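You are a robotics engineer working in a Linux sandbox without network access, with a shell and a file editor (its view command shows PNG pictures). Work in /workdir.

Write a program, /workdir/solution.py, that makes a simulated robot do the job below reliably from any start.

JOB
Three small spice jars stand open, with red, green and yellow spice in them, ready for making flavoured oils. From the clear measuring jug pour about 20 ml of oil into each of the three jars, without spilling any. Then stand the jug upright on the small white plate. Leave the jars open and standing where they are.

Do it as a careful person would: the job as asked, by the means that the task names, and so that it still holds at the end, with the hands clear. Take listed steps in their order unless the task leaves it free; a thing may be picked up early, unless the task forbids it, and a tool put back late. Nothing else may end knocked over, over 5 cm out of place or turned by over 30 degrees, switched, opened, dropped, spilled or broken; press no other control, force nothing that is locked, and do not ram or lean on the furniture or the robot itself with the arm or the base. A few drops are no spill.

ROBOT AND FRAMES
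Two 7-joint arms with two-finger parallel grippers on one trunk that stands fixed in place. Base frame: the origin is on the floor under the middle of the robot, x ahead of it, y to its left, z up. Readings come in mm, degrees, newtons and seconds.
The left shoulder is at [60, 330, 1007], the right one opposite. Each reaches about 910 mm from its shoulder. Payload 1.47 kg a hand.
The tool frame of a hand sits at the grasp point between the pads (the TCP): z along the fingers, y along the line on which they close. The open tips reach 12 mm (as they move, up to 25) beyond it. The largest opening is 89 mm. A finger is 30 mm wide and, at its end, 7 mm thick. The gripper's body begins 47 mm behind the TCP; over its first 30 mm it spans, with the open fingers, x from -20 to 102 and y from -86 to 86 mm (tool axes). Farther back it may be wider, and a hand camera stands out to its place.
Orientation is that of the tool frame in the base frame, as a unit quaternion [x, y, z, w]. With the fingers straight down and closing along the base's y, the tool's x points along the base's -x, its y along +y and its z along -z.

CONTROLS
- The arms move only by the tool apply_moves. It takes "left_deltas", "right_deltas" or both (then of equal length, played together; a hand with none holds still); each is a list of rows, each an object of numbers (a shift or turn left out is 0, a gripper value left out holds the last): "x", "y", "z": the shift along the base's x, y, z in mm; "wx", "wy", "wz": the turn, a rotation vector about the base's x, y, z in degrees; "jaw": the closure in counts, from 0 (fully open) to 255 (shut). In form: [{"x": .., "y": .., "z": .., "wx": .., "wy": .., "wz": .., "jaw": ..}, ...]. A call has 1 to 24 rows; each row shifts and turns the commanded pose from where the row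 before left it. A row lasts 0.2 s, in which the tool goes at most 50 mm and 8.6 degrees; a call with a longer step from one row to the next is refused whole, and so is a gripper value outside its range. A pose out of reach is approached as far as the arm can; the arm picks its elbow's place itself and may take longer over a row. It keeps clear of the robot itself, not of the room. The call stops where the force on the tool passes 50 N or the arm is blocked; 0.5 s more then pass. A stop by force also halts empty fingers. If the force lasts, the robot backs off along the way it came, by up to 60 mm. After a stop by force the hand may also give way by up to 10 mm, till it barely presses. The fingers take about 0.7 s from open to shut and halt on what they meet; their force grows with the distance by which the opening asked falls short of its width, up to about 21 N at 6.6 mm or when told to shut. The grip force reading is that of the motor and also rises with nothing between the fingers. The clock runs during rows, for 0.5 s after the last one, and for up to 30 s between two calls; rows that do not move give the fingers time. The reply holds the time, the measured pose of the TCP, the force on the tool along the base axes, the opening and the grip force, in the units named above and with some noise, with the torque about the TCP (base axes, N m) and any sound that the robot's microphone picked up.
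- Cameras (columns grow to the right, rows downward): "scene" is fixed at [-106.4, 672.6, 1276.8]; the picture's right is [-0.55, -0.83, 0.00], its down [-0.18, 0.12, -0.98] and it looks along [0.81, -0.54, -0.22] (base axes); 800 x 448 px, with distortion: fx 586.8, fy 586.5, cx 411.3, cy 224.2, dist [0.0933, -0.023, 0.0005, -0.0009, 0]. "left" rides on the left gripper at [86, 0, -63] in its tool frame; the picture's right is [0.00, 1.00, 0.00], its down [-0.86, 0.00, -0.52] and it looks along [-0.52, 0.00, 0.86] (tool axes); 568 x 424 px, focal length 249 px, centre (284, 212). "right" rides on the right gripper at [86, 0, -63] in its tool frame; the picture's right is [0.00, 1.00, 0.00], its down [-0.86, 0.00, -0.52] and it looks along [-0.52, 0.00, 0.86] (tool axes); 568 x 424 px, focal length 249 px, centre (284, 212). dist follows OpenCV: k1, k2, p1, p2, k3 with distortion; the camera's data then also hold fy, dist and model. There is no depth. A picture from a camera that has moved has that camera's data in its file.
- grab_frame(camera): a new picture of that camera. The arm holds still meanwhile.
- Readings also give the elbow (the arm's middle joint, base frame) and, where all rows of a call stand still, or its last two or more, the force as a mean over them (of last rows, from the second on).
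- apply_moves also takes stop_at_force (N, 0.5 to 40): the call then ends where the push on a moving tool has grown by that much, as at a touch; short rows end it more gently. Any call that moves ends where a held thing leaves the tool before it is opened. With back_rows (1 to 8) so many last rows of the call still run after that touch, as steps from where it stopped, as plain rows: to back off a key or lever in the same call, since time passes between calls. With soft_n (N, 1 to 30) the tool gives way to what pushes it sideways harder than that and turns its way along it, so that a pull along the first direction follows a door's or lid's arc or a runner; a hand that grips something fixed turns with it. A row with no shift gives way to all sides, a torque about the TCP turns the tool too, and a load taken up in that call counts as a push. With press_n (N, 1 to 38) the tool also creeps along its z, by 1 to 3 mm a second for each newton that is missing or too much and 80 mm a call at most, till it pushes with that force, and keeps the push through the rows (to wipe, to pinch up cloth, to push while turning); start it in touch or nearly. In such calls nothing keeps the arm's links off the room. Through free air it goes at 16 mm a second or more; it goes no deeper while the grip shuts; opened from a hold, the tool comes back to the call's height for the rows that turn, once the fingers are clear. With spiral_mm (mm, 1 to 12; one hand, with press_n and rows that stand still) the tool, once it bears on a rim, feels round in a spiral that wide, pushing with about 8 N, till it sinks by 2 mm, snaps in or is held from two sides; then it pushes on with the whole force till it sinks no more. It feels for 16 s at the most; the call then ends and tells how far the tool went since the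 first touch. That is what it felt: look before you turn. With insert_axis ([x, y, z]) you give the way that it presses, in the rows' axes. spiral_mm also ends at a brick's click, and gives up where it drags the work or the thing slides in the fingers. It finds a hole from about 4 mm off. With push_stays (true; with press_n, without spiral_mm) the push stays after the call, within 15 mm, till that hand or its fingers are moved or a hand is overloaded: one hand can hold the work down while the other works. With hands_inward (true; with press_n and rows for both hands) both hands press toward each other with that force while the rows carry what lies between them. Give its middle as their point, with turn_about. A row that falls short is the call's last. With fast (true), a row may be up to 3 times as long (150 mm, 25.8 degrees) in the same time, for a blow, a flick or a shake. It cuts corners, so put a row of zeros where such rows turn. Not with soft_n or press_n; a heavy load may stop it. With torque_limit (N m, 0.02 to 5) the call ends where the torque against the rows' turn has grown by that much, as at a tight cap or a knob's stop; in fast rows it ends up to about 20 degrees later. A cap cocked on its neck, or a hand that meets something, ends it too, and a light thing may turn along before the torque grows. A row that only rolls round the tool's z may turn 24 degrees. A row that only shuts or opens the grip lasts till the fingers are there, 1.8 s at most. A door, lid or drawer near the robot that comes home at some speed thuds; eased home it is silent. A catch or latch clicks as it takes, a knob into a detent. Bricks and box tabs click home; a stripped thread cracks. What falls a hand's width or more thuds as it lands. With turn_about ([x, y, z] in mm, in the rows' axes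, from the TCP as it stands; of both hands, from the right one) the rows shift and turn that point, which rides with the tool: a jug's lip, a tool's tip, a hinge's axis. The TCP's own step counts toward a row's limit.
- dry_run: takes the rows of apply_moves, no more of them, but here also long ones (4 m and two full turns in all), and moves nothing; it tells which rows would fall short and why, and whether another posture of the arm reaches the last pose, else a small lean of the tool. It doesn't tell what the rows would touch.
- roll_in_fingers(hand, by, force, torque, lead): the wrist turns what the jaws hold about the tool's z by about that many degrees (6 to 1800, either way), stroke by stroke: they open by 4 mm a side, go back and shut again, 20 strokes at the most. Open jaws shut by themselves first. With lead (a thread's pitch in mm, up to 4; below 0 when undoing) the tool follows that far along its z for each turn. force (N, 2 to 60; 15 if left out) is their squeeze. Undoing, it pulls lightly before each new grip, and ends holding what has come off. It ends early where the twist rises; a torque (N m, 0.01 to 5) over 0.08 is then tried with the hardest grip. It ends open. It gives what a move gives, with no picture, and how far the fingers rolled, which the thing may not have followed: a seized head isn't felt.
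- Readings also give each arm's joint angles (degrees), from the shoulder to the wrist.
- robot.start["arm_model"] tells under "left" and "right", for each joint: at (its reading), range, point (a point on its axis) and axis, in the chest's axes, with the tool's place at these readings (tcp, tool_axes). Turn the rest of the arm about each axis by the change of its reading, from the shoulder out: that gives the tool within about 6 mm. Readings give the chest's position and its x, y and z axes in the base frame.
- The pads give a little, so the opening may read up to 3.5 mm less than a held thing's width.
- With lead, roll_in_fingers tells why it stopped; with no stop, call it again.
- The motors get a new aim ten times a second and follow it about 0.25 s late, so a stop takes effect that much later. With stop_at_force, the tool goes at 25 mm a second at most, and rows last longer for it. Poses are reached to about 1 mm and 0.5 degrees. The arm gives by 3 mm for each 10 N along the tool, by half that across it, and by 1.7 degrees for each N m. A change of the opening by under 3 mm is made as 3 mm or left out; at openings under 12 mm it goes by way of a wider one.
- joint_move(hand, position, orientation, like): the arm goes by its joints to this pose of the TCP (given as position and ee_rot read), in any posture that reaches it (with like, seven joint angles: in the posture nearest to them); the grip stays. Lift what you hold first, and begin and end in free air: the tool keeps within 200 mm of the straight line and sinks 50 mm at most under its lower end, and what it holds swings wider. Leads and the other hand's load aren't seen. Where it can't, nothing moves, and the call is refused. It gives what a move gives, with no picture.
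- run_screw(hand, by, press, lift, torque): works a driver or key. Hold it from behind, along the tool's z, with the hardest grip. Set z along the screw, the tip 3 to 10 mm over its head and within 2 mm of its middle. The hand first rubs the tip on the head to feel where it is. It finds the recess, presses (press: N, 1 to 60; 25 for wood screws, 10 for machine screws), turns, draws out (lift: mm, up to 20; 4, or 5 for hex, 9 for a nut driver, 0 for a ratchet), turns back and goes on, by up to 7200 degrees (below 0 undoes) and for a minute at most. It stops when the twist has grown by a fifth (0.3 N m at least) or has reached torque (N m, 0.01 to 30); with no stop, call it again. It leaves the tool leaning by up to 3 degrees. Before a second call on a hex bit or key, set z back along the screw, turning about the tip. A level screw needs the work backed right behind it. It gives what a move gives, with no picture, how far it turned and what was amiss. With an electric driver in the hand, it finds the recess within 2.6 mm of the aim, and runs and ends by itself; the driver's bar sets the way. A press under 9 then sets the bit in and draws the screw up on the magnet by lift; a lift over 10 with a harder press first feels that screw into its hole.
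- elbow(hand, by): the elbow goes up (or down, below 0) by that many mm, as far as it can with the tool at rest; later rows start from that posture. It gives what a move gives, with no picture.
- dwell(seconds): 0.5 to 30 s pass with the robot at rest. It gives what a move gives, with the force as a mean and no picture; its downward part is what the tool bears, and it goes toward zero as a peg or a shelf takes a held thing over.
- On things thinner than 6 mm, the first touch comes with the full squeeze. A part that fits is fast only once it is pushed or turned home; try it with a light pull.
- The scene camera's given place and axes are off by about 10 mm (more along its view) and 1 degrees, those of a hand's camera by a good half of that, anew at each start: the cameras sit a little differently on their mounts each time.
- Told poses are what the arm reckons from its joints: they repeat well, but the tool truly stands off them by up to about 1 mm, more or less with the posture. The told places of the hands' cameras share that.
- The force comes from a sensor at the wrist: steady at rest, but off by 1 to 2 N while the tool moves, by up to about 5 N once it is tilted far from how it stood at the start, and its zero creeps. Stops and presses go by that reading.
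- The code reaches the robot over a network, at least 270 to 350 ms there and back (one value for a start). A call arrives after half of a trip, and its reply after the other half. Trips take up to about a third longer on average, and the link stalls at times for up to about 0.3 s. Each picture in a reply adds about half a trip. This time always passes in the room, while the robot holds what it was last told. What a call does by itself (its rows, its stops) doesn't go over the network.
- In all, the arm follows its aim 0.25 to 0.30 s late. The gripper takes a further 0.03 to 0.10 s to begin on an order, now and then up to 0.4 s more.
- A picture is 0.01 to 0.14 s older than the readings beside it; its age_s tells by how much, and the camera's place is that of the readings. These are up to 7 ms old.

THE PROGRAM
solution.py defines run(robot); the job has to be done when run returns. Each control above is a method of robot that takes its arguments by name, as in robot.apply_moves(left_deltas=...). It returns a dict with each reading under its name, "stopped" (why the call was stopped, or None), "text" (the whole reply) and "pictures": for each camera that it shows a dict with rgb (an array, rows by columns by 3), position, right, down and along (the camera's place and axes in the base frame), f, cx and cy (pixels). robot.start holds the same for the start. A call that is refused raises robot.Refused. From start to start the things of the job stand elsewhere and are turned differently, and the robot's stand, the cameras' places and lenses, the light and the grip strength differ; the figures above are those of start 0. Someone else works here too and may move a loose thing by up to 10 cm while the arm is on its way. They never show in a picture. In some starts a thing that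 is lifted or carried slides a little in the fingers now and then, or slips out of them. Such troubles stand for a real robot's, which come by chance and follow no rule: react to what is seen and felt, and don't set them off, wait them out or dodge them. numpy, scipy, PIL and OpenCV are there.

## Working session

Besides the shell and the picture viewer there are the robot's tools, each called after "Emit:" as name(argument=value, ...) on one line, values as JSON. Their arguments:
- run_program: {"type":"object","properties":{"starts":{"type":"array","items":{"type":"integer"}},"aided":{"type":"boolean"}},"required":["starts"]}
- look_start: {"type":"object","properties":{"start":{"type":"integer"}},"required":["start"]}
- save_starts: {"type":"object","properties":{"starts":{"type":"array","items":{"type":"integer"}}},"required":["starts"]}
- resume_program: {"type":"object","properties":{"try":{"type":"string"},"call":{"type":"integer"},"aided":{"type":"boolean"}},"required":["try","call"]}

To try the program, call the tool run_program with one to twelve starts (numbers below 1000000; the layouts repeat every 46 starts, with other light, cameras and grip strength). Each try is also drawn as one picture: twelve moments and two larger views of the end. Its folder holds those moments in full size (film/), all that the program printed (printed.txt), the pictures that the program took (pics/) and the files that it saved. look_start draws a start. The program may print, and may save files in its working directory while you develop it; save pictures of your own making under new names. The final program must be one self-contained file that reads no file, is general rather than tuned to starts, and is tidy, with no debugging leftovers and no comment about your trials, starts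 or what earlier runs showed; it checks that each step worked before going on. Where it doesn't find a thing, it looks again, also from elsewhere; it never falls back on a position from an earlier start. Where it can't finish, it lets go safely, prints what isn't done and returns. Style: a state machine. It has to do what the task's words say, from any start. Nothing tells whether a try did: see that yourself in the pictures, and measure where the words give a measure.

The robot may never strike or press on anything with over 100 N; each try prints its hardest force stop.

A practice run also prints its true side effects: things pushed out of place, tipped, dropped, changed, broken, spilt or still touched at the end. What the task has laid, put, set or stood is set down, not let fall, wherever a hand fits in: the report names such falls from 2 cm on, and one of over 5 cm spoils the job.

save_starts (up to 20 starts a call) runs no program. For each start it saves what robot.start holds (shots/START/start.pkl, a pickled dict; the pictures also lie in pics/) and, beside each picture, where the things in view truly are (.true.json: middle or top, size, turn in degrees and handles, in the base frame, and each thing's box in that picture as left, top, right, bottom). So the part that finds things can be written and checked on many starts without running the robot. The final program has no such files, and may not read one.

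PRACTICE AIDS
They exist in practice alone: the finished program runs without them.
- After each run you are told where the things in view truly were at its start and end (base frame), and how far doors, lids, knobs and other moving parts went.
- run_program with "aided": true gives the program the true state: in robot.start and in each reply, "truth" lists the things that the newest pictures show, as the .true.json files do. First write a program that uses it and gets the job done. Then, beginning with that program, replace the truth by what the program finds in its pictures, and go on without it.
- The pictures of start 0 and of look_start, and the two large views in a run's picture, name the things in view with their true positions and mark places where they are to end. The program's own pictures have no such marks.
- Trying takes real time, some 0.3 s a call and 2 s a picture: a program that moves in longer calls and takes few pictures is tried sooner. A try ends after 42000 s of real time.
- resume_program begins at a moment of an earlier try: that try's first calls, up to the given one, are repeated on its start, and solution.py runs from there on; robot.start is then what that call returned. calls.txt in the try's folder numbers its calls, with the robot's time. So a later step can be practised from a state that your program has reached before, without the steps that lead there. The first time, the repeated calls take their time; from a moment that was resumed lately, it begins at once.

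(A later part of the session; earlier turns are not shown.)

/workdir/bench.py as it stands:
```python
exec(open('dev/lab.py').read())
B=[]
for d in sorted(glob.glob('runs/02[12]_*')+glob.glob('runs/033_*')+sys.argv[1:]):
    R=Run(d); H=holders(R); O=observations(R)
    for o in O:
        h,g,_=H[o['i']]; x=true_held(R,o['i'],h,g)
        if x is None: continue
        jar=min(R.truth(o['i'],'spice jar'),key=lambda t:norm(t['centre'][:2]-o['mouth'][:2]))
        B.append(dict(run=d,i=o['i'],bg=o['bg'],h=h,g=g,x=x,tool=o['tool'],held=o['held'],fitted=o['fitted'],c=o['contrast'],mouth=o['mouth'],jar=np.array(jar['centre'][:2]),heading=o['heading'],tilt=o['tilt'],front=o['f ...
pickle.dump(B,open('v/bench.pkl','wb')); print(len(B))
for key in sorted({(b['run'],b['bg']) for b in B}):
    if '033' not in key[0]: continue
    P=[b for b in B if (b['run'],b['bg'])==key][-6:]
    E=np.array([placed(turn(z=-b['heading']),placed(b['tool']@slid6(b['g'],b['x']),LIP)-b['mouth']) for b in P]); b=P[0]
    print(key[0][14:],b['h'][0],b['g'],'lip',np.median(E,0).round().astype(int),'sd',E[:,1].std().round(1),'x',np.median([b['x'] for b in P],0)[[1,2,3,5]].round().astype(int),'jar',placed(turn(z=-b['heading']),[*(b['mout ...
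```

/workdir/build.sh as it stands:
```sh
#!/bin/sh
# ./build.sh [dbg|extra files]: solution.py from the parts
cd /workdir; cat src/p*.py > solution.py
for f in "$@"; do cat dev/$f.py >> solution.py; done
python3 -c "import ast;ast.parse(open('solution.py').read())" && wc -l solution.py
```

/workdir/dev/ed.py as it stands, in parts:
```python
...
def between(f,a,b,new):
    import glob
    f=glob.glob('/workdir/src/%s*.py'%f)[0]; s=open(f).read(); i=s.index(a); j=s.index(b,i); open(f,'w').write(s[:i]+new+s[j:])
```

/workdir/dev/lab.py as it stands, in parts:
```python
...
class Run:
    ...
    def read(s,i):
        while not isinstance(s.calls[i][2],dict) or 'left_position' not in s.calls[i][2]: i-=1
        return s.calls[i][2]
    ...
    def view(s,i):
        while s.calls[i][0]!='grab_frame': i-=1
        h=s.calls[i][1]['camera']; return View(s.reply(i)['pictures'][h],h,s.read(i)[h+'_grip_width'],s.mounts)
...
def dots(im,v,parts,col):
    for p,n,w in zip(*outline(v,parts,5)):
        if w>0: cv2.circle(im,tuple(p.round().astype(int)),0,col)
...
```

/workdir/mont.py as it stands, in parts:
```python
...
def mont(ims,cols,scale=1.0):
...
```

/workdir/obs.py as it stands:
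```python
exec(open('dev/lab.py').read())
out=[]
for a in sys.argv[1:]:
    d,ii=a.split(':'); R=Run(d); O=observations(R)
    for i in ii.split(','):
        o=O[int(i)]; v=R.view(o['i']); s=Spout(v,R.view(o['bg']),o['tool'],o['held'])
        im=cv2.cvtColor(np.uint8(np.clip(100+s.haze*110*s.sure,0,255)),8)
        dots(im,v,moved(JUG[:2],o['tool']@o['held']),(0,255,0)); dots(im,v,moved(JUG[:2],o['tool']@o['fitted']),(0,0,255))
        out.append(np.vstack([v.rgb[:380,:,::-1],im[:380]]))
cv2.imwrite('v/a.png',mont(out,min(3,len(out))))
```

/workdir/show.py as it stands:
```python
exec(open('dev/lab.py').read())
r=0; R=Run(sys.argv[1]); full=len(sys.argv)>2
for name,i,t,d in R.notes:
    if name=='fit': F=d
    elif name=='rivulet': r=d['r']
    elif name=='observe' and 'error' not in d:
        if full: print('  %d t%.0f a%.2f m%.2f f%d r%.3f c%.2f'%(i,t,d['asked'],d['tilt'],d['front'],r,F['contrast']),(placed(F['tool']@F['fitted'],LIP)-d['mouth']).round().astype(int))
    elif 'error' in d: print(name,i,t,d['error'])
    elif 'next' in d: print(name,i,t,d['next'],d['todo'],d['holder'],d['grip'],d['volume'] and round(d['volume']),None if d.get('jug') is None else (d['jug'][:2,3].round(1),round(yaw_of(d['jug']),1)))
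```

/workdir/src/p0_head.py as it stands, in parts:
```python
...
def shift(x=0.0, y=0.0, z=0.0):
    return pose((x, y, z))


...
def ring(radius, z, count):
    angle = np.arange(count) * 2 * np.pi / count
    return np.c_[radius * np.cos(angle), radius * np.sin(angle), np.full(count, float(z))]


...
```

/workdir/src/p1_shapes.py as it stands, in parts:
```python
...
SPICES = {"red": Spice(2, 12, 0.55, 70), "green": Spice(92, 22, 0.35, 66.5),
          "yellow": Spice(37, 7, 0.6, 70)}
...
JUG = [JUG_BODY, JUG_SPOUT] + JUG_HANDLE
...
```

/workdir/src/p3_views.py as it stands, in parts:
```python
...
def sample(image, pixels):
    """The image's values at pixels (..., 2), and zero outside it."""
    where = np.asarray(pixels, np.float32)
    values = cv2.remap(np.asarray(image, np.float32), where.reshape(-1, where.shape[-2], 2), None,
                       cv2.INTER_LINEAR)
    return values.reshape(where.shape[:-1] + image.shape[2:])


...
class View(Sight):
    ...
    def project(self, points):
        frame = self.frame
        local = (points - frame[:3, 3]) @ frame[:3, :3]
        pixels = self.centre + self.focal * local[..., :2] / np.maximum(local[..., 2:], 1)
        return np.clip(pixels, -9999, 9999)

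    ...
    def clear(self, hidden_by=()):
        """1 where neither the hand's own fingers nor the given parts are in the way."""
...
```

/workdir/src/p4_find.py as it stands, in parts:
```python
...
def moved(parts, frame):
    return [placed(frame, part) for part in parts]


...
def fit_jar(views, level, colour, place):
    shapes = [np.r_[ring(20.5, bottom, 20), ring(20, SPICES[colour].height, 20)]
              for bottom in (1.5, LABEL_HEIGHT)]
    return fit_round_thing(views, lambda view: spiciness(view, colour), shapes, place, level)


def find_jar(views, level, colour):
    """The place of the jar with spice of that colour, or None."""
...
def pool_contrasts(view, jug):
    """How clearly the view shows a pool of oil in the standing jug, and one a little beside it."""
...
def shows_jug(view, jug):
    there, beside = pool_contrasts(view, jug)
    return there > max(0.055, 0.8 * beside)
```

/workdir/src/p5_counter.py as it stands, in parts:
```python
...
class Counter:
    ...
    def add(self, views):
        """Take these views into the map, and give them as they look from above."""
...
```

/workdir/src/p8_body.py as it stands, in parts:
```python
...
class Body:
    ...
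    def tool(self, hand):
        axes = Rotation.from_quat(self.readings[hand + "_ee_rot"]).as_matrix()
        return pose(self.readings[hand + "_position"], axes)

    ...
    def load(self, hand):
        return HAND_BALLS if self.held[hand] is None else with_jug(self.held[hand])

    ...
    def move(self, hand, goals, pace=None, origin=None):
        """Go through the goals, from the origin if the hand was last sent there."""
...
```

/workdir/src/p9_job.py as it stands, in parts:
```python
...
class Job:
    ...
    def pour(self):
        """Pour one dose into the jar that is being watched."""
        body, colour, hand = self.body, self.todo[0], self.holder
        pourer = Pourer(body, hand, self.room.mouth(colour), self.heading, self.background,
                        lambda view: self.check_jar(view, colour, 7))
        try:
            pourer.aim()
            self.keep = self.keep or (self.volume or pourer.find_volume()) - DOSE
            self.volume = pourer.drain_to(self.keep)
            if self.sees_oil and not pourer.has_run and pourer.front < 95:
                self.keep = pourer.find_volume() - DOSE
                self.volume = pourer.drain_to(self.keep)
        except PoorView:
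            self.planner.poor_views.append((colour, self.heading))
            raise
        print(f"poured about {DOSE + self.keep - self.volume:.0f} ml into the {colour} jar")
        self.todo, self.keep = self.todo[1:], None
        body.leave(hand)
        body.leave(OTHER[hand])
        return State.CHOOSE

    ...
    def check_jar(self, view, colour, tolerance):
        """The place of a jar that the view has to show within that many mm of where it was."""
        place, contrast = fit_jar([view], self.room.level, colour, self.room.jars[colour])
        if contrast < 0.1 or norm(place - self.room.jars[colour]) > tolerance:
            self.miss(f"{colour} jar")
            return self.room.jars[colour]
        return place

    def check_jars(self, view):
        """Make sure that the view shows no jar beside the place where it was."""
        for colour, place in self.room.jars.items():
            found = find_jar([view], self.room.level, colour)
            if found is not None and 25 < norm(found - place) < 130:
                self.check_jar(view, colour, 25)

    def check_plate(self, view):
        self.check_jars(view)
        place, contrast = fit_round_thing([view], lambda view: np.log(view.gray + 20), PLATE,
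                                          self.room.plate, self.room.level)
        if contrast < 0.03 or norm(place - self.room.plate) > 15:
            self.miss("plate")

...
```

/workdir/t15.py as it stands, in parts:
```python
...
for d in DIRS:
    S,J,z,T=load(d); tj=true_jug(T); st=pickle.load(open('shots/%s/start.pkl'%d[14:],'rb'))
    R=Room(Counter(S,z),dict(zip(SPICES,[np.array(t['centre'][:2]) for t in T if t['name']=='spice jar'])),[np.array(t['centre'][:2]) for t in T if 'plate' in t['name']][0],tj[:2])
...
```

Emit:
run_program(starts=[5,14,18,32,19,20,21,22,24,25,26,27], aided=true)

```text
start 5: the program ran to its end; ended at 670 s after 326 calls; force stops 0; side effects: none; picture: runs/034_start5/film.png
truly, at the start (base frame, mm): measuring jug middle [584.0, 393.0, 982.0], turned 2.0 degrees; spice jar middle [391.0, 318.0, 960.0], turned -108.0 degrees; spice jar middle [756.0, 94.0, 960.0], turned -24.0 degrees; spice jar middle [632.0, 90.0, 960.0], turned 175.0 degrees; side plate middle [816.0, 386.0, 920.0], turned 107.0 degrees
truly, at the end (base frame, mm): measuring jug middle [801.0, 388.0, 989.0], turned 157.0 degrees; spice jar middle [391.0, 318.0, 960.0], turned -108.0 degrees; spice jar middle [756.0, 94.0, 960.0], turned -24.0 degrees; spice jar middle [632.0, 90.0, 960.0], turned 175.0 degrees; side plate middle [816.0, 386.0, 920.0], turned 107.0 degrees; lid middle [420.0, -410.0, 919.0], turned -90.0 degrees; lid middle [420.0, -350.0, 919.0], turned -90.0 degrees; lid middle [480.0, -380.0, 919.0], turned -90.0 degrees
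truly, parts that move: clean steel grinder jar hub turns from 0 (shut) to 360 (open) degrees: 0 at the start, 0 to 0 on the way, 0 at the end; tap lever turns from 0 (shut) to 40 (open) degrees: 0 at the start, 0 to 0 on the way, 0 at the end; tap spout turns from 0 (shut) to 60 (open) degrees: 0 at the start, 0 to 0 on the way, 0 at the end; top back counter drawer slides from 0 (shut) to 475 (open) mm: 0 at the start, 0 to 0 on the way, 0 at the end; second back counter drawer slides from 0 (shut) to 475 (open) mm: 0 at the start, 0 to 0 on the way, 0 at the end
poured about 20 ml into the yellow jar
POUR: the red jar is not where it was
poured about 21 ml into the red jar
WATCH: the green jar is not where it was
WATCH: the green jar is not where it was
poured about 21 ml into the green jar
the jug stands on the plate
calls 327 t 669.7 cpu 52 left ml 86

start 14: the program ran to its end; ended at 528 s after 269 calls; force stops 0; side effects: none; picture: runs/034_start14/film.png
truly, at the start (base frame, mm): measuring jug middle [438.0, 342.0, 982.0], turned -92.0 degrees; spice jar middle [517.0, 108.0, 960.0], turned 35.0 degrees; spice jar middle [448.0, -2.0, 960.0], turned -70.0 degrees; spice jar middle [645.0, 58.0, 960.0], turned 112.0 degrees; side plate middle [831.0, 297.0, 920.0], turned -154.0 degrees; lid middle [470.0, -400.0, 919.0], turned -90.0 degrees; lid middle [470.0, -460.0, 919.0], turned -90.0 degrees; lid middle [530.0, -430.0, 919.0], turned -90.0 degrees
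truly, at the end (base frame, mm): measuring jug middle [818.0, 308.0, 989.0], turned 168.0 degrees; spice jar middle [517.0, 108.0, 960.0], turned 35.0 degrees; spice jar middle [448.0, -2.0, 960.0], turned -70.0 degrees; spice jar middle [645.0, 58.0, 960.0], turned 112.0 degrees; side plate middle [831.0, 297.0, 920.0], turned -154.0 degrees; lid middle [470.0, -460.0, 919.0], turned -90.0 degrees; lid middle [470.0, -400.0, 919.0], turned -90.0 degrees; lid middle [530.0, -430.0, 919.0], turned -90.0 degrees
truly, parts that move: clean steel grinder jar hub turns from 0 (shut) to 360 (open) degrees: 0 at the start, 0 to 0 on the way, 0 at the end; tap spout turns from 0 (shut) to 60 (open) degrees: 0 at the start, 0 to 0 on the way, 0 at the end; top back counter drawer slides from 0 (shut) to 475 (open) mm: 0 at the start, 0 to 0 on the way, 0 at the end; tap lever turns from 0 (shut) to 40 (open) degrees: 0 at the start, 0 to 0 on the way, 0 at the end
poured about 20 ml into the red jar
poured about 19 ml into the green jar
poured about 20 ml into the yellow jar
the jug stands on the plate
calls 270 t 528.1 cpu 42 left ml 93

start 18: the program ran to its end; ended at 485 s after 237 calls; force stops 0; side effects: none; picture: runs/034_start18/film.png
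truly, at the start (base frame, mm): measuring jug middle [522.0, 354.0, 982.0], turned 14.0 degrees; spice jar middle [611.0, 182.0, 960.0], turned 173.0 degrees; spice jar middle [405.0, -90.0, 960.0], turned -20.0 degrees; spice jar middle [445.0, 79.0, 960.0], turned 147.0 degrees; side plate middle [799.0, 278.0, 920.0], turned -172.0 degrees
truly, at the end (base frame, mm): measuring jug middle [800.0, 292.0, 989.0], turned 74.0 degrees; spice jar middle [611.0, 182.0, 960.0], turned 173.0 degrees; spice jar middle [405.0, -90.0, 960.0], turned -20.0 degrees; spice jar middle [445.0, 79.0, 960.0], turned 147.0 degrees; side plate middle [799.0, 278.0, 920.0], turned -172.0 degrees; lid middle [470.0, -460.0, 919.0], turned -90.0 degrees; lid middle [470.0, -400.0, 919.0], turned -90.0 degrees; lid middle [530.0, -430.0, 919.0], turned -90.0 degrees
truly, parts that move: clean steel grinder jar hub turns from 0 (shut) to 360 (open) degrees: 0 at the start, 0 to 0 on the way, 0 at the end; tap spout turns from 0 (shut) to 60 (open) degrees: 0 at the start, 0 to 0 on the way, 0 at the end; tap lever turns from 0 (shut) to 40 (open) degrees: 0 at the start, 0 to 0 on the way, 0 at the end; top back counter drawer slides from 0 (shut) to 475 (open) mm: 0 at the start, 0 to 0 on the way, 0 at the end
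poured about 21 ml into the yellow jar
poured about 19 ml into the red jar
poured about 20 ml into the green jar
the jug stands on the plate
calls 238 t 484.7 cpu 40 left ml 56

start 32: the program ran to its end; ended at 397 s after 197 calls; force stops 0; side effects: none; picture: runs/034_start32/film.png
truly, at the start (base frame, mm): measuring jug middle [487.0, 254.0, 982.0], turned 74.0 degrees; spice jar middle [688.0, 300.0, 960.0], turned -98.0 degrees; spice jar middle [817.0, -40.0, 960.0], turned 163.0 degrees; spice jar middle [714.0, -52.0, 960.0], turned -53.0 degrees; side plate middle [947.0, 244.0, 920.0], turned 126.0 degrees; lid middle [520.0, -400.0, 919.0], turned -90.0 degrees; lid middle [520.0, -460.0, 919.0], turned -90.0 degrees; lid middle [580.0, -430.0, 919.0], turned -90.0 degrees
truly, at the end (base frame, mm): measuring jug middle [935.0, 261.0, 989.0], turned 132.0 degrees; spice jar middle [688.0, 300.0, 960.0], turned -98.0 degrees; spice jar middle [817.0, -40.0, 960.0], turned 163.0 degrees; spice jar middle [714.0, -52.0, 960.0], turned -53.0 degrees; side plate middle [947.0, 244.0, 920.0], turned 126.0 degrees; lid middle [520.0, -460.0, 919.0], turned -90.0 degrees; lid middle [520.0, -400.0, 919.0], turned -90.0 degrees; lid middle [580.0, -430.0, 919.0], turned -90.0 degrees
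truly, parts that move: clean steel grinder jar hub turns from 0 (shut) to 360 (open) degrees: 0 at the start, 0 to 0 on the way, 0 at the end; top back counter drawer slides from 0 (shut) to 475 (open) mm: 0 at the start, 0 to 0 on the way, 0 at the end; second back counter drawer slides from 0 (shut) to 475 (open) mm: 0 at the start, 0 to 0 on the way, 0 at the end; tap spout turns from 0 (shut) to 60 (open) degrees: 0 at the start, 0 to 0 on the way, 0 at the end; tap lever turns from 0 (shut) to 40 (open) degrees: 0 at the start, 0 to 0 on the way, 0 at the end
poured about 21 ml into the yellow jar
poured about 20 ml into the green jar
poured about 21 ml into the red jar
the jug stands on the plate
calls 198 t 397.1 cpu 31 left ml 88

start 19: the program ran to its end; ended at 560 s after 283 calls; force stops 0; side effects: spilled 15 ml or g; spilled 15 ml, and the words allow no drop; something was spilt; picture: runs/034_start19/film.png
truly, at the start (base frame, mm): measuring jug middle [538.0, 333.0, 982.0], turned 112.0 degrees; spice jar middle [445.0, -15.0, 960.0], turned -29.0 degrees; spice jar middle [509.0, -208.0, 960.0], turned -103.0 degrees; spice jar middle [718.0, -218.0, 960.0], turned 50.0 degrees; side plate middle [759.0, 232.0, 920.0], turned 171.0 degrees; lid middle [470.0, -400.0, 919.0], turned -90.0 degrees; lid middle [530.0, -430.0, 919.0], turned -90.0 degrees; lid middle [470.0, -460.0, 919.0], turned -90.0 degrees
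truly, at the end (base frame, mm): measuring jug middle [742.0, 236.0, 989.0], turned 163.0 degrees; spice jar middle [445.0, -15.0, 960.0], turned -29.0 degrees; spice jar middle [509.0, -208.0, 960.0], turned -103.0 degrees; spice jar middle [718.0, -218.0, 960.0], turned 50.0 degrees; side plate middle [759.0, 232.0, 920.0], turned 171.0 degrees; lid middle [470.0, -460.0, 919.0], turned -90.0 degrees; lid middle [470.0, -400.0, 919.0], turned -90.0 degrees
truly, parts that move: clean steel grinder jar hub turns from 0 (shut) to 360 (open) degrees: 0 at the start, 0 to 0 on the way, 0 at the end; tap spout turns from 0 (shut) to 60 (open) degrees: 0 at the start, 0 to 0 on the way, 0 at the end; top back counter drawer slides from 0 (shut) to 475 (open) mm: 0 at the start, 0 to 0 on the way, 0 at the end; second back counter drawer slides from 0 (shut) to 475 (open) mm: 0 at the start, 0 to 0 on the way, 0 at the end
WATCH: the yellow jar is not where it was
MISS next
poured about 20 ml into the red jar
GRASP: the green jar is not where it was
GRASP: the green jar is not where it was
poured about 20 ml into the green jar
poured about 20 ml into the yellow jar
the jug stands on the plate
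calls 284 t 560.2 cpu 52 left ml 112

start 20: the program ran to its end; ended at 402 s after 200 calls; force stops 0; side effects: spilled 21 ml or g; spilled 21 ml, and the words allow no drop; something was spilt; picture: runs/034_start20/film.png
truly, at the start (base frame, mm): measuring jug middle [502.0, 261.0, 982.0], turned 1.0 degrees; spice jar middle [388.0, 101.0, 960.0], turned 81.0 degrees; spice jar middle [655.0, -155.0, 960.0], turned 2.0 degrees; spice jar middle [374.0, -277.0, 960.0], turned 34.0 degrees; side plate middle [631.0, 13.0, 920.0], turned 105.0 degrees; lid middle [420.0, -400.0, 919.0], turned -90.0 degrees; lid middle [420.0, -460.0, 919.0], turned -90.0 degrees; lid middle [480.0, -430.0, 919.0], turned -90.0 degrees
truly, at the end (base frame, mm): measuring jug middle [626.0, 28.0, 989.0], turned 117.0 degrees; spice jar middle [388.0, 101.0, 960.0], turned 81.0 degrees; spice jar middle [655.0, -155.0, 960.0], turned 2.0 degrees; spice jar middle [374.0, -277.0, 960.0], turned 34.0 degrees; side plate middle [631.0, 13.0, 920.0], turned 105.0 degrees; lid middle [420.0, -460.0, 919.0], turned -90.0 degrees; lid middle [420.0, -400.0, 919.0], turned -90.0 degrees; lid middle [480.0, -430.0, 919.0], turned -90.0 degrees
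truly, parts that move: clean steel grinder jar hub turns from 0 (shut) to 360 (open) degrees: 0 at the start, 0 to 0 on the way, 0 at the end; top back counter drawer slides from 0 (shut) to 475 (open) mm: 0 at the start, 0 to 0 on the way, 0 at the end
poured about 21 ml into the red jar
MISS next
poured about 19 ml into the yellow jar
poured about 20 ml into the green jar
the jug stands on the plate
calls 201 t 401.9 cpu 34 left ml 64

start 21: the program ran to its end; ended at 446 s after 232 calls; force stops 0; side effects: spilled 18 ml or g; spilled 18 ml, and the words allow no drop; something was spilt; picture: runs/034_start21/film.png
truly, at the start (base frame, mm): measuring jug middle [477.0, 285.0, 982.0], turned 98.0 degrees; spice jar middle [424.0, -170.0, 960.0], turned 148.0 degrees; spice jar middle [664.0, -149.0, 960.0], turned 2.0 degrees; spice jar middle [573.0, -162.0, 960.0], turned -103.0 degrees; side plate middle [779.0, 225.0, 920.0], turned -107.0 degrees; lid middle [470.0, -400.0, 919.0], turned -90.0 degrees; lid middle [470.0, -460.0, 919.0], turned -90.0 degrees; lid middle [530.0, -430.0, 919.0], turned -90.0 degrees
truly, at the end (base frame, mm): measuring jug middle [769.0, 236.0, 989.0], turned 134.0 degrees; spice jar middle [424.0, -170.0, 960.0], turned 148.0 degrees; spice jar middle [664.0, -149.0, 960.0], turned 2.0 degrees; spice jar middle [573.0, -162.0, 960.0], turned -103.0 degrees; side plate middle [779.0, 225.0, 920.0], turned -107.0 degrees; lid middle [470.0, -460.0, 919.0], turned -90.0 degrees; lid middle [470.0, -400.0, 919.0], turned -90.0 degrees; lid middle [530.0, -430.0, 919.0], turned -90.0 degrees
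truly, parts that move: clean steel grinder jar hub turns from 0 (shut) to 360 (open) degrees: 0 at the start, 0 to 0 on the way, 0 at the end; tap spout turns from 0 (shut) to 60 (open) degrees: 0 at the start, 0 to 0 on the way, 0 at the end; top back counter drawer slides from 0 (shut) to 475 (open) mm: 0 at the start, 0 to 0 on the way, 0 at the end; second back counter drawer slides from 0 (shut) to 475 (open) mm: 0 at the start, 0 to 0 on the way, 0 at the end; tap lever turns from 0 (shut) to 40 (open) degrees: 0 at the start, 0 to 0 on the way, 0 at the end
poured about 20 ml into the red jar
poured about 21 ml into the yellow jar
MISS next
poured about 20 ml into the green jar
the jug stands on the plate
calls 233 t 445.8 cpu 39 left ml 72

start 22: the program ran to its end; ended at 504 s after 256 calls; force stops 0; side effects: spilled 20 ml or g; spilled 20 ml, and the words allow no drop; something was spilt; picture: runs/034_start22/film.png
truly, at the start (base frame, mm): measuring jug middle [473.0, 352.0, 982.0], turned -4.0 degrees; spice jar middle [399.0, 182.0, 960.0], turned 169.0 degrees; spice jar middle [467.0, 210.0, 960.0], turned 55.0 degrees; spice jar middle [707.0, -22.0, 960.0], turned -97.0 degrees; side plate middle [776.0, 336.0, 920.0], turned -12.0 degrees; lid middle [470.0, -400.0, 919.0], turned -90.0 degrees; lid middle [470.0, -460.0, 919.0], turned -90.0 degrees; lid middle [530.0, -430.0, 919.0], turned -90.0 degrees; clean steel grinder jar middle [762.0, -284.0, 969.0], turned -110.0 degrees
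truly, at the end (base frame, mm): measuring jug middle [784.0, 352.0, 989.0], turned 78.0 degrees; spice jar middle [399.0, 182.0, 960.0], turned 169.0 degrees; spice jar middle [467.0, 210.0, 960.0], turned 55.0 degrees; spice jar middle [707.0, -22.0, 960.0], turned -97.0 degrees; side plate middle [776.0, 336.0, 920.0], turned -12.0 degrees; lid middle [470.0, -460.0, 919.0], turned -90.0 degrees; lid middle [470.0, -400.0, 919.0], turned -90.0 degrees; lid middle [530.0, -430.0, 919.0], turned -90.0 degrees
truly, parts that move: clean steel grinder jar hub turns from 0 (shut) to 360 (open) degrees: 0 at the start, 0 to 0 on the way, 0 at the end; tap spout turns from 0 (shut) to 60 (open) degrees: 0 at the start, 0 to 0 on the way, 0 at the end; tap lever turns from 0 (shut) to 40 (open) degrees: 0 at the start, 0 to 0 on the way, 0 at the end; top back counter drawer slides from 0 (shut) to 475 (open) mm: 0 at the start, 0 to 0 on the way, 0 at the end; second back counter drawer slides from 0 (shut) to 475 (open) mm: 0 at the start, 0 to 0 on the way, 0 at the end
GRASP: the yellow jar is not where it was
GRASP: the yellow jar is not where it was
poured about 21 ml into the red jar
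MISS next
poured about 18 ml into the green jar
poured about 19 ml into the yellow jar
the jug stands on the plate
calls 257 t 504.0 cpu 44 left ml 79

start 24: the program ran to its end; ended at 521 s after 250 calls; force stops 0; side effects: spilled 19 ml or g; spilled 19 ml, and the words allow no drop; something was spilt; picture: runs/034_start24/film.png
truly, at the start (base frame, mm): measuring jug middle [464.0, 129.0, 982.0], turned 122.0 degrees; spice jar middle [751.0, 167.0, 960.0], turned -149.0 degrees; spice jar middle [761.0, -12.0, 960.0], turned -104.0 degrees; spice jar middle [498.0, -169.0, 960.0], turned 176.0 degrees; side plate middle [765.0, 343.0, 920.0], turned -169.0 degrees
truly, at the end (base frame, mm): measuring jug middle [752.0, 335.0, 989.0], turned -150.0 degrees; spice jar middle [751.0, 167.0, 960.0], turned -149.0 degrees; spice jar middle [761.0, -12.0, 960.0], turned -104.0 degrees; spice jar middle [498.0, -169.0, 960.0], turned 176.0 degrees; side plate middle [765.0, 343.0, 920.0], turned -169.0 degrees; lid middle [470.0, -460.0, 919.0], turned -90.0 degrees; lid middle [470.0, -400.0, 919.0], turned -90.0 degrees; lid middle [530.0, -430.0, 919.0], turned -90.0 degrees
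truly, parts that move: clean steel grinder jar hub turns from 0 (shut) to 360 (open) degrees: 0 at the start, 0 to 0 on the way, 0 at the end; tap spout turns from 0 (shut) to 60 (open) degrees: 0 at the start, 0 to 0 on the way, 0 at the end; tap lever turns from 0 (shut) to 40 (open) degrees: 0 at the start, 0 to 0 on the way, 0 at the end; second back counter drawer slides from 0 (shut) to 475 (open) mm: 0 at the start, 0 to 0 on the way, 0 at the end
MISS next
poured about 21 ml into the yellow jar
poured about 19 ml into the red jar
poured about 20 ml into the green jar
the jug stands on the plate
calls 251 t 521.2 cpu 38 left ml 94

start 25: the program ran to its end; ended at 464 s after 225 calls; force stops 0; side effects: none; picture: runs/034_start25/film.png
truly, at the start (base frame, mm): measuring jug middle [554.0, 331.0, 982.0], turned 3.0 degrees; spice jar middle [674.0, -13.0, 960.0], turned -96.0 degrees; spice jar middle [516.0, 50.0, 960.0], turned -29.0 degrees; spice jar middle [445.0, -279.0, 960.0], turned -142.0 degrees; side plate middle [849.0, 343.0, 920.0], turned 13.0 degrees; lid middle [470.0, -400.0, 919.0], turned -90.0 degrees
truly, at the end (base frame, mm): measuring jug middle [850.0, 360.0, 989.0], turned 91.0 degrees; spice jar middle [674.0, -13.0, 960.0], turned -96.0 degrees; spice jar middle [516.0, 50.0, 960.0], turned -29.0 degrees; spice jar middle [445.0, -279.0, 960.0], turned -142.0 degrees; side plate middle [849.0, 343.0, 920.0], turned 13.0 degrees; lid middle [470.0, -460.0, 919.0], turned -90.0 degrees; lid middle [470.0, -400.0, 919.0], turned -90.0 degrees; lid middle [530.0, -430.0, 919.0], turned -90.0 degrees
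truly, parts that move: clean steel grinder jar hub turns from 0 (shut) to 360 (open) degrees: 0 at the start, 0 to 0 on the way, 0 at the end; tap spout turns from 0 (shut) to 60 (open) degrees: 0 at the start, 0 to 0 on the way, 0 at the end; top back counter drawer slides from 0 (shut) to 475 (open) mm: 0 at the start, 0 to 0 on the way, 0 at the end; second back counter drawer slides from 0 (shut) to 475 (open) mm: 0 at the start, 0 to 0 on the way, 0 at the end; tap lever turns from 0 (shut) to 40 (open) degrees: 0 at the start, 0 to 0 on the way, 0 at the end
poured about 18 ml into the green jar
poured about 21 ml into the yellow jar
poured about 18 ml into the red jar
the jug stands on the plate
calls 226 t 463.8 cpu 40 left ml 108

start 26: the program ran to its end; ended at 598 s after 290 calls; force stops 0; side effects: none; picture: runs/034_start26/film.png
truly, at the start (base frame, mm): measuring jug middle [445.0, 255.0, 982.0], turned 7.0 degrees; spice jar middle [612.0, 317.0, 960.0], turned -142.0 degrees; spice jar middle [656.0, 77.0, 960.0], turned -151.0 degrees; spice jar middle [483.0, -102.0, 960.0], turned -137.0 degrees; side plate middle [859.0, 303.0, 920.0], turned -21.0 degrees; lid middle [470.0, -400.0, 919.0], turned -90.0 degrees; lid middle [470.0, -460.0, 919.0], turned -90.0 degrees; lid middle [530.0, -430.0, 919.0], turned -90.0 degrees
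truly, at the end (base frame, mm): measuring jug middle [849.0, 317.0, 989.0], turned 152.0 degrees; spice jar middle [612.0, 317.0, 960.0], turned -142.0 degrees; spice jar middle [656.0, 77.0, 960.0], turned -151.0 degrees; spice jar middle [483.0, -102.0, 960.0], turned -137.0 degrees; side plate middle [859.0, 303.0, 920.0], turned -21.0 degrees; lid middle [470.0, -460.0, 919.0], turned -90.0 degrees; lid middle [470.0, -400.0, 919.0], turned -90.0 degrees; lid middle [530.0, -430.0, 919.0], turned -90.0 degrees
truly, parts that move: clean steel grinder jar hub turns from 0 (shut) to 360 (open) degrees: 0 at the start, 0 to 0 on the way, 0 at the end; tap spout turns from 0 (shut) to 60 (open) degrees: 0 at the start, 0 to 0 on the way, 0 at the end; top back counter drawer slides from 0 (shut) to 475 (open) mm: 0 at the start, 0 to 0 on the way, 0 at the end; second back counter drawer slides from 0 (shut) to 475 (open) mm: 0 at the start, 0 to 0 on the way, 0 at the end; tap lever turns from 0 (shut) to 40 (open) degrees: 0 at the start, 0 to 0 on the way, 0 at the end
GRASP: the jug is not where it was
GRASP: the jug is not where it was
poured about 19 ml into the yellow jar
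poured about 20 ml into the red jar
poured about 21 ml into the green jar
the jug stands on the plate
calls 291 t 597.4 cpu 46 left ml 63

start 27: the program ran to its end; ended at 476 s after 234 calls; force stops 0; side effects: none; picture: runs/034_start27/film.png
truly, at the start (base frame, mm): measuring jug middle [492.0, 316.0, 982.0], turned -90.0 degrees; spice jar middle [428.0, 110.0, 960.0], turned 33.0 degrees; spice jar middle [513.0, 107.0, 960.0], turned -29.0 degrees; spice jar middle [578.0, -316.0, 960.0], turned -149.0 degrees; side plate middle [838.0, 195.0, 920.0], turned -1.0 degrees
truly, at the end (base frame, mm): measuring jug middle [839.0, 178.0, 989.0], turned -90.0 degrees; spice jar middle [428.0, 110.0, 960.0], turned 33.0 degrees; spice jar middle [513.0, 107.0, 960.0], turned -29.0 degrees; spice jar middle [578.0, -316.0, 960.0], turned -149.0 degrees; side plate middle [838.0, 195.0, 920.0], turned -1.0 degrees; lid middle [470.0, -460.0, 919.0], turned -90.0 degrees; lid middle [470.0, -400.0, 919.0], turned -90.0 degrees; lid middle [530.0, -430.0, 919.0], turned -90.0 degrees
truly, parts that move: clean steel grinder jar hub turns from 0 (shut) to 360 (open) degrees: 0 at the start, 0 to 0 on the way, 0 at the end; tap spout turns from 0 (shut) to 60 (open) degrees: 0 at the start, 0 to 0 on the way, 0 at the end; top back counter drawer slides from 0 (shut) to 475 (open) mm: 0 at the start, 0 to 0 on the way, 0 at the end; second back counter drawer slides from 0 (shut) to 475 (open) mm: 0 at the start, 0 to 0 on the way, 0 at the end
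poured about 20 ml into the green jar
poured about 19 ml into the yellow jar
poured about 21 ml into the red jar
the jug stands on the plate
calls 235 t 475.9 cpu 38 left ml 81
```

```bash
cd /workdir && mkdir -p keep && cp -r runs/034_* keep/ && du -sh keep && ./build.sh && sed -i "s#glob.glob('runs/02\[12\]_\*')+glob.glob('runs/033_\*')+sys.argv\[1:\]#sum([glob.glob('runs/'+a+'_*') for a in sys.argv[1:]],[])#; /'033' not in key/d" bench.py && python3 bench.py 034
```

```text
462M	keep
1693 solution.py
390
14 l 0 lip [ 1 -2 12] sd 1.2 x [-1 -7  1  2] jar [1 0]
14 l 0 lip [ 2 -4 12] sd 1.2 x [-1 -6  1  2] jar [1 0]
14 l 0 lip [ 0  4 13] sd 0.9 x [0 1 0 0] jar [0 1]
18 l 0 lip [ 0  1 14] sd 0.6 x [ -4 -11   2   5] jar [-1  0]
18 l 0 lip [ 3  0 11] sd 0.9 x [1 0 0 0] jar [-1 -1]
18 l 0 lip [ 1 -1 12] sd 1.3 x [1 0 0 0] jar [ 1 -1]
19 l 0 lip [ 1 -1 11] sd 1.4 x [ 1 -2  0  1] jar [42  2]
19 l 0 lip [ 2 -3 12] sd 0.8 x [-1 -4  1  3] jar [-1  0]
19 l 0 lip [-1 -3 13] sd 0.7 x [ 0 -4  2  3] jar [1 2]
20 l 0 lip [ 1  3 10] sd 1.0 x [-1 -2 -1  0] jar [0 1]
20 l 0 lip [1 3 9] sd 1.4 x [-1 -2 -1  0] jar [43  2]
20 l 0 lip [-1  5 10] sd 1.5 x [-1 -2 -2  0] jar [2 0]
21 l 0 lip [-2  0 13] sd 1.1 x [ 4 -5  1  2] jar [-1 -1]
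21 l 0 lip [-1  0 11] sd 1.6 x [ 3 -8  5  2] jar [ 0 -1]
21 l 0 lip [-1  3 13] sd 0.5 x [ 1 -3  1  2] jar [42 -1]
22 l 0 lip [-1  1 12] sd 1.4 x [-1  0 -1  0] jar [1 0]
22 l 0 lip [ 0 -1 12] sd 0.6 x [-1  0  0  1] jar [44  1]
22 l 0 lip [ 0  2 13] sd 1.8 x [-1  0  0  1] jar [2 0]
24 l 0 lip [ 1  0 12] sd 0.9 x [-1 -1  0 -1] jar [42  0]
24 l 0 lip [-2  1 11] sd 6.1 x [-1 -1  1 -1] jar [0 0]
24 r 1 lip [ 1 -1 11] sd 0.8 x [ 0 -2  0  0] jar [1 0]
25 l 0 lip [ 1  1 13] sd 1.0 x [-1  0 -1  0] jar [1 0]
25 l 0 lip [ 1 -1 13] sd 1.1 x [0 0 0 0] jar [0 0]
25 l 0 lip [-2 -3 13] sd 0.4 x [ 0 -1 -1  0] jar [1 1]
26 l 1 lip [-1 -2 12] sd 1.2 x [-1 -8  1  2] jar [1 1]
26 l 0 lip [ 1  2 13] sd 1.1 x [ -5 -11  -5  -4] jar [2 1]
26 l 0 lip [ 2  1 12] sd 1.5 x [-1  2 -1  2] jar [0 1]
27 r 1 lip [-5 -1 14] sd 0.8 x [0 1 0 1] jar [2 0]
27 r 1 lip [-4  0 12] sd 0.9 x [1 1 0 1] jar [ 3 -1]
27 r 1 lip [-2  0 13] sd 0.9 x [0 1 0 1] jar [2 0]
32 l 0 lip [-3  1 13] sd 0.9 x [-1 -2 -2  0] jar [2 1]
32 l 0 lip [-2  1 11] sd 0.7 x [-1 -2 -2  1] jar [1 4]
32 l 0 lip [-1  6 13] sd 4.7 x [ -8 -14   0   3] jar [4 0]
5 l 1 lip [ 0 -2  9] sd 1.5 x [-8 -6 -1 -1] jar [2 1]
5 l 0 lip [ 6  4 22] sd 0.0 x [-2 -5 -3 -1] jar [3 0]
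5 l 0 lip [2 1 9] sd 0.6 x [ -4 -10  -5  -2] jar [0 2]
5 l 0 lip [ 2  0 11] sd 3.2 x [ -5 -12   3   4] jar [1 2]
```

```bash
cd /workdir && cat > t48.py <<'EOF'
exec(open('dev/lab.py').read())
out=[]
for d in sorted(sum([glob.glob('runs/%s_*'%a) for a in sys.argv[1:]],[])):
    R=Run(d); st=None; seen=set()
    for name,i,t,n in R.notes:
        if 'jars' in n: st=n
        m=re.search('the (\w+)( jar)? is not where',n.get('error',''))
        if m and name!='observe' and (name,m[1]) not in seen and name!='check_plate':
            seen.add((name,m[1])); v=R.view(i); c=m[1]; im=v.rgb[...,::-1].copy()
            if c in SPICES:
                p,k=fit_jar([v],st['level'],c,st['jars'][c]); f=find_jar([v],st['level'],c)
                print(d[5:],name,i,c,'off',(p-st['jars'][c]).round(1),'c%.2f'%k,'find',f if f is None else (f-st['jars'][c]).round())
                for q,col in ((st['jars'][c],(0,255,0)),(f,(0,0,255))):
                    if q is not None: dots(im,v,[np.r_[ring(20.5,0,20),ring(20,68,20)]+[*q,st['level']]],col)
            elif c=='jug': print(d[5:],name,i,np.round(pool_contrasts(v,st['jug']),3)); dots(im,v,moved(JUG,st['jug']),(0,255,0))
            else: print(d[5:],name,i,c)
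            out.append(im)
if out: cv2.imwrite('v/a.png',mont(out,min(3,len(out))))
EOF
python3 t48.py 034
```

```text
034_start19 watch 49 yellow off [-0.7 -1.7] c0.10 find [-47.  10.]
034_start19 grasp 141 green off [ -2.  -27.5] c0.23 find [ -2. -28.]
034_start22 grasp 40 yellow off [  6.  -25.3] c0.31 find [  6. -25.]
034_start26 grasp 40 [0.208 0.295]
034_start5 pour 162 red off [ 2.6 -8.8] c0.28 find [ 3. -9.]
034_start5 watch 242 green off [-7.  6.] c0.21 find [-7.  6.]/workdir/t48.py:7: SyntaxWarning: invalid escape sequence '\w'
  m=re.search('the (\w+)( jar)? is not where',n.get('error',''))
```

View /workdir/v/a.png

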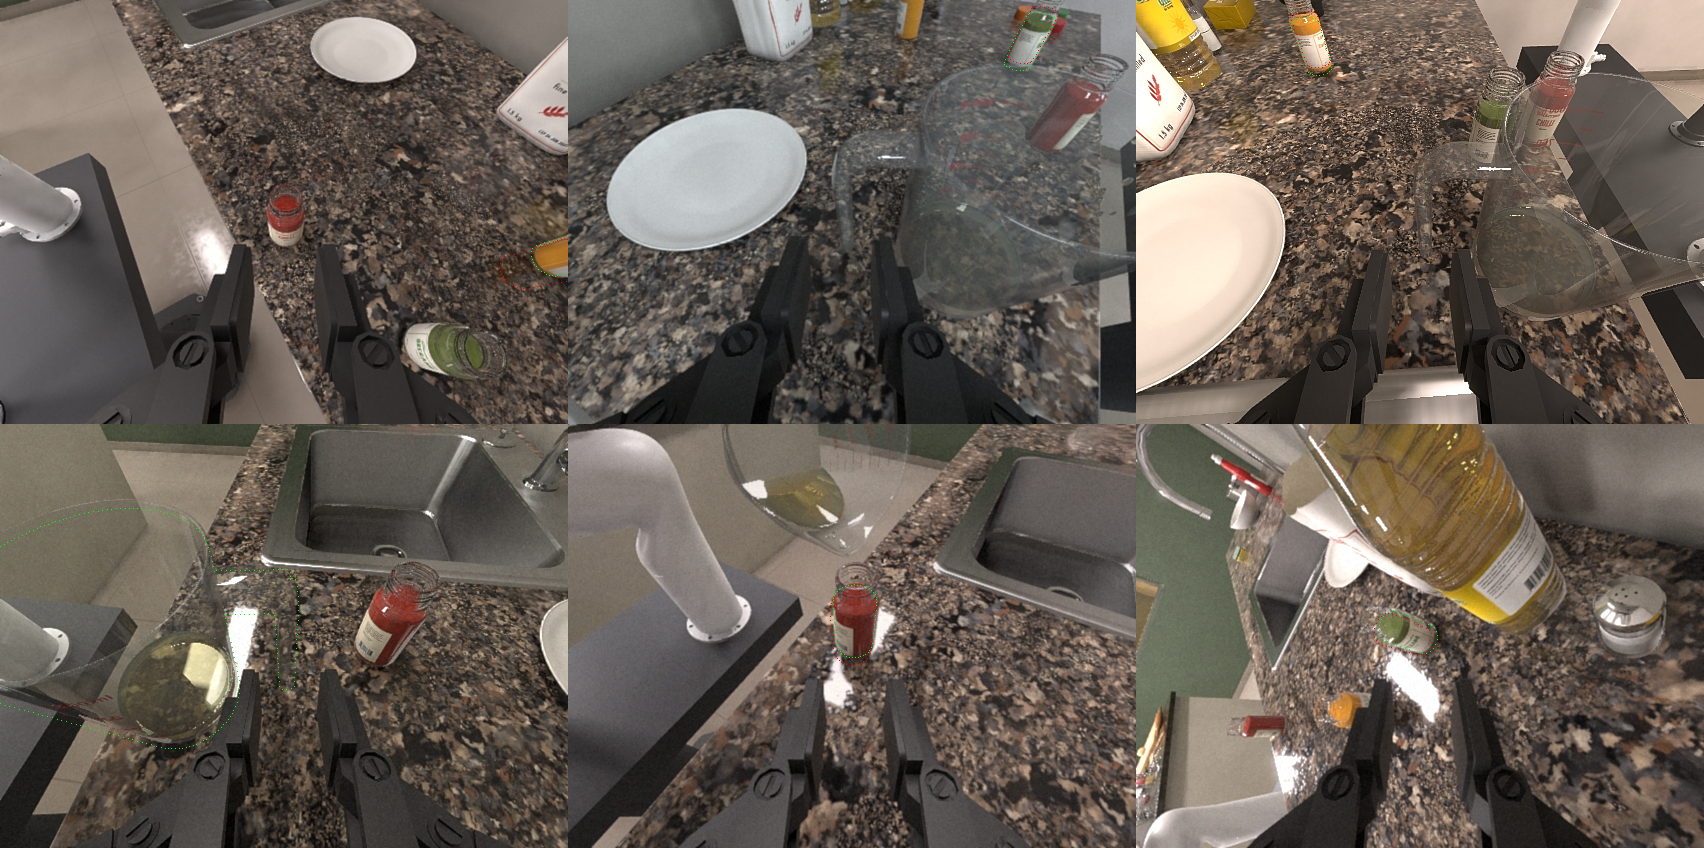

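```bash
cd /workdir && sed -i 's/s.haze\*110\*s.sure/s.glass*110*s.clear/' obs.py && python3 obs.py 034_start5:-7,-3 034_start27:3 && python3 show.py 034_start5 1 | tail -14 | cut -c1-130; python3 aim.py $(ls runs | grep 034) | sed 's/ |.*run@/ run@/' | paste - - 
```

```text
choose 271 551.1 APPROACH ['green'] left 0 108 None
approach 273 563.2 WATCH ['green'] left 0 108 None
watch 278 574.0 POUR ['green'] left 0 108 None
  285 t587 a58.00 m57.91 f69 r0.000 c0.36 [ 7 12 25]
  287 t590 a70.39 m70.18 f109 r0.010 c0.36 [ 2  3 13]
  290 t596 a73.44 m73.04 f117 r0.040 c0.32 [ 0  9 12]
  293 t600 a74.12 m73.68 f115 r0.040 c0.33 [ 1  1 13]
  296 t605 a74.14 m73.63 f117 r0.040 c0.34 [ 2  2 13]
  300 t611 a74.19 m74.06 f119 r0.040 c0.33 [ 1  1 13]
  303 t615 a74.03 m73.87 f118 r0.040 c0.35 [ 1  1 12]
pour 306 625.8 CHOOSE [] left 0 86 None
choose 306 625.8 PLACE [] left 0 86 None
place 317 655.7 CHECK [] None 0 86 (array([814.7, 385.9]), np.float64(165.2))
check 326 669.7 DONE [] None 0 86 (array([814.7, 385.9]), np.float64(165.2))
14 l0 t183 n22 view(0,54,208) run@ 16 f113 th69.4	14 l0 t320 n7 view(-1,53,210) run@ 2 f115 th71.5
14 l0 t445 n7 view(0,54,207) run@ 2 f113 th73.2	18 l0 t134 n21 view(1,56,205) run@ 15 f109 th72.8
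18 l0 t329 n7 view(0,55,205) run@ 2 f113 th75.1	18 l0 t399 n7 view(14,55,206) run@ 2 f112 th77.1
19 l0 t151 n15 view(22,45,224) run@ 9 f111 th68.3	19 l0 t411 n7 view(29,52,199) run@ 2 f111 th69.5
19 l0 t476 n7 view(-15,53,199) run@ 2 f112 th71.7	20 l0 t125 n18 view(0,55,207) run@ 12 f110 th72.3
20 l0 t248 n7 view(-1,46,233) run@ 2 f110 th73.9	20 l0 t317 n7 view(1,55,206) run@ 2 f108 th76.1
21 l0 t118 n19 view(0,55,202) run@ 13 f111 th71.4	21 l0 t236 n7 view(0,54,202) run@ 2 f112 th73.4
21 l0 t365 n7 view(1,46,227) run@ 2 f111 th75.0	22 l0 t217 n21 view(1,54,206) run@ 15 f113 th71.2
22 l0 t350 n7 view(0,46,234) run@ 2 f105 th72.6	22 l0 t421 n7 view(2,53,207) run@ 2 f110 th74.6
24 l0 t128 n15 view(0,43,222) run@ 9 f109 th69.5	24 l0 t233 n7 view(-15,52,191) run@ 2 f113 th71.4
24 r1 t371 n7 view(12,54,212) run@ 2 f110 th73.3	25 l0 t124 n18 view(-1,52,192) run@ 12 f113 th68.4
25 l0 t246 n7 view(-1,52,192) run@ 2 f112 th70.4	25 l0 t315 n7 view(-1,52,192) run@ 2 f110 th71.8
26 l1 t187 n19 view(-13,54,214) run@ 13 f110 th72.1	26 l0 t379 n7 view(0,54,214) run@ 2 f105 th73.9
26 l0 t515 n7 view(-15,54,212) run@ 2 f113 th76.1	27 r1 t131 n18 view(3,54,211) run@ 12 f111 th70.4
27 r1 t251 n7 view(2,54,211) run@ 2 f110 th72.3	27 r1 t325 n7 view(2,55,212) run@ 2 f109 th74.1
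32 l0 t124 n17 view(1,53,211) run@ 11 f112 th69.7	32 l0 t237 n7 view(-13,54,211) run@ 2 f112 th71.9
32 l0 t310 n7 view(-28,39,214) run@ 2 f113 th73.7	5 l1 t129 n18 view(-29,53,202) run@ 12 f111 th70.2
5 l0 t318 n1 view(-30,40,205) run@ 1 f77 th58.1	5 l0 t375 n7 view(-15,54,202) run@ 2 f110 th71.8
5 l0 t587 n7 view(-29,35,279) run@ 2 f118 th73.9	
```

View /workdir/v/a.png

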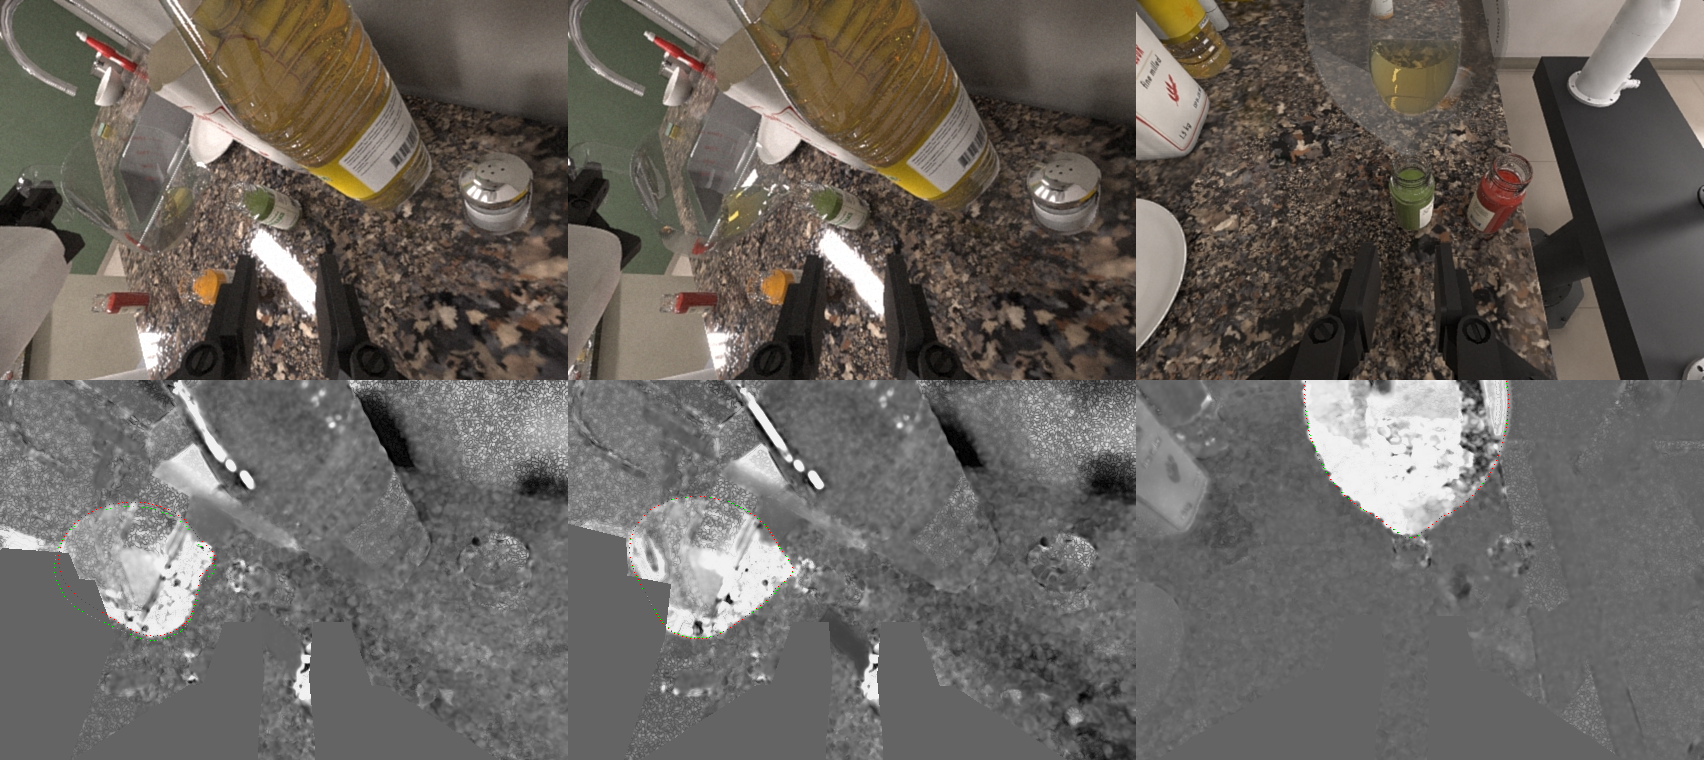

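```bash
cd /workdir && python3 - <<'EOF'
from dev.ed import *
between('p9','        for colour, place in self.room.jars.items():\n            found = find_jar([view]','    def check_plate','''        for colour, place in self.room.jars.items():
            found = find_jar([view], self.room.level, colour)
            if found is not None and 25 < norm(found - place) < 130:
                was, now = view.project(np.c_[[place, found], [self.room.level + 60] * 2])
                if norm(now - was) > 12 and sample(view.clear(), was[None]) > 0:
                    self.check_jar(view, colour, 25)

''')
sub('p9','self.check_jar(view, colour, 7))','self.check_jar(view, colour, 12))')
sub('p4','0.8 * beside','0.65 * beside')
EOF
cat > mkmove.py <<'EOF'
import pickle,sys
T={}
for a in sys.argv[1:]:
    n,thing,when,dx,dy=a.split(':')
    T.setdefault(tuple(map(float,pickle.load(open('shots/%s/start.pkl'%n,'rb'))['pictures']['scene']['position'])),[]).append((thing,when,float(dx),float(dy)))
open('dev/move.py','w').write('''
_M=%r
def _inject(name):
    old=getattr(Job,name)
    def new(j):
        p=j.robot.start['pictures']['scene']['position']
        for k,L in _M.items():
            for m in list(L):
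                if norm(np.subtract(p,k))<.5 and m[1]==name:
                    L.remove(m); d=np.array(m[2:]); R=j.room; print('FAKE',m)
                    if m[0]=='jug': R.jug=shift(*d)@R.jug
                    elif m[0]=='plate': R.plate=R.plate+d
                    else: c=j.todo[int(m[0])]; R.jars[c]=R.jars[c]+d
        return old(j)
    setattr(Job,name,new)
for _n in ('find_jug','grasp','approach','place','pour'): _inject(_n)
'''%T); print(len(T))
EOF
python3 mkmove.py 30:jug:grasp:25:-20 33:jug:find_jug:-60:70 35:0:approach:60:-60 37:plate:place:-50:60 38:jug:grasp:-10:80 39:0:approach:-18:12 40:plate:place:-25:-15 41:1:approach:-70:50 42:jug:grasp:-14:8 43:0:pour:20:25 3:plate:grasp:-90:-30 3:jug:grasp:60:50 2:2:grasp:30:90 && ./build.sh dbg dry move
```

```text
12
1755 solution.py
```

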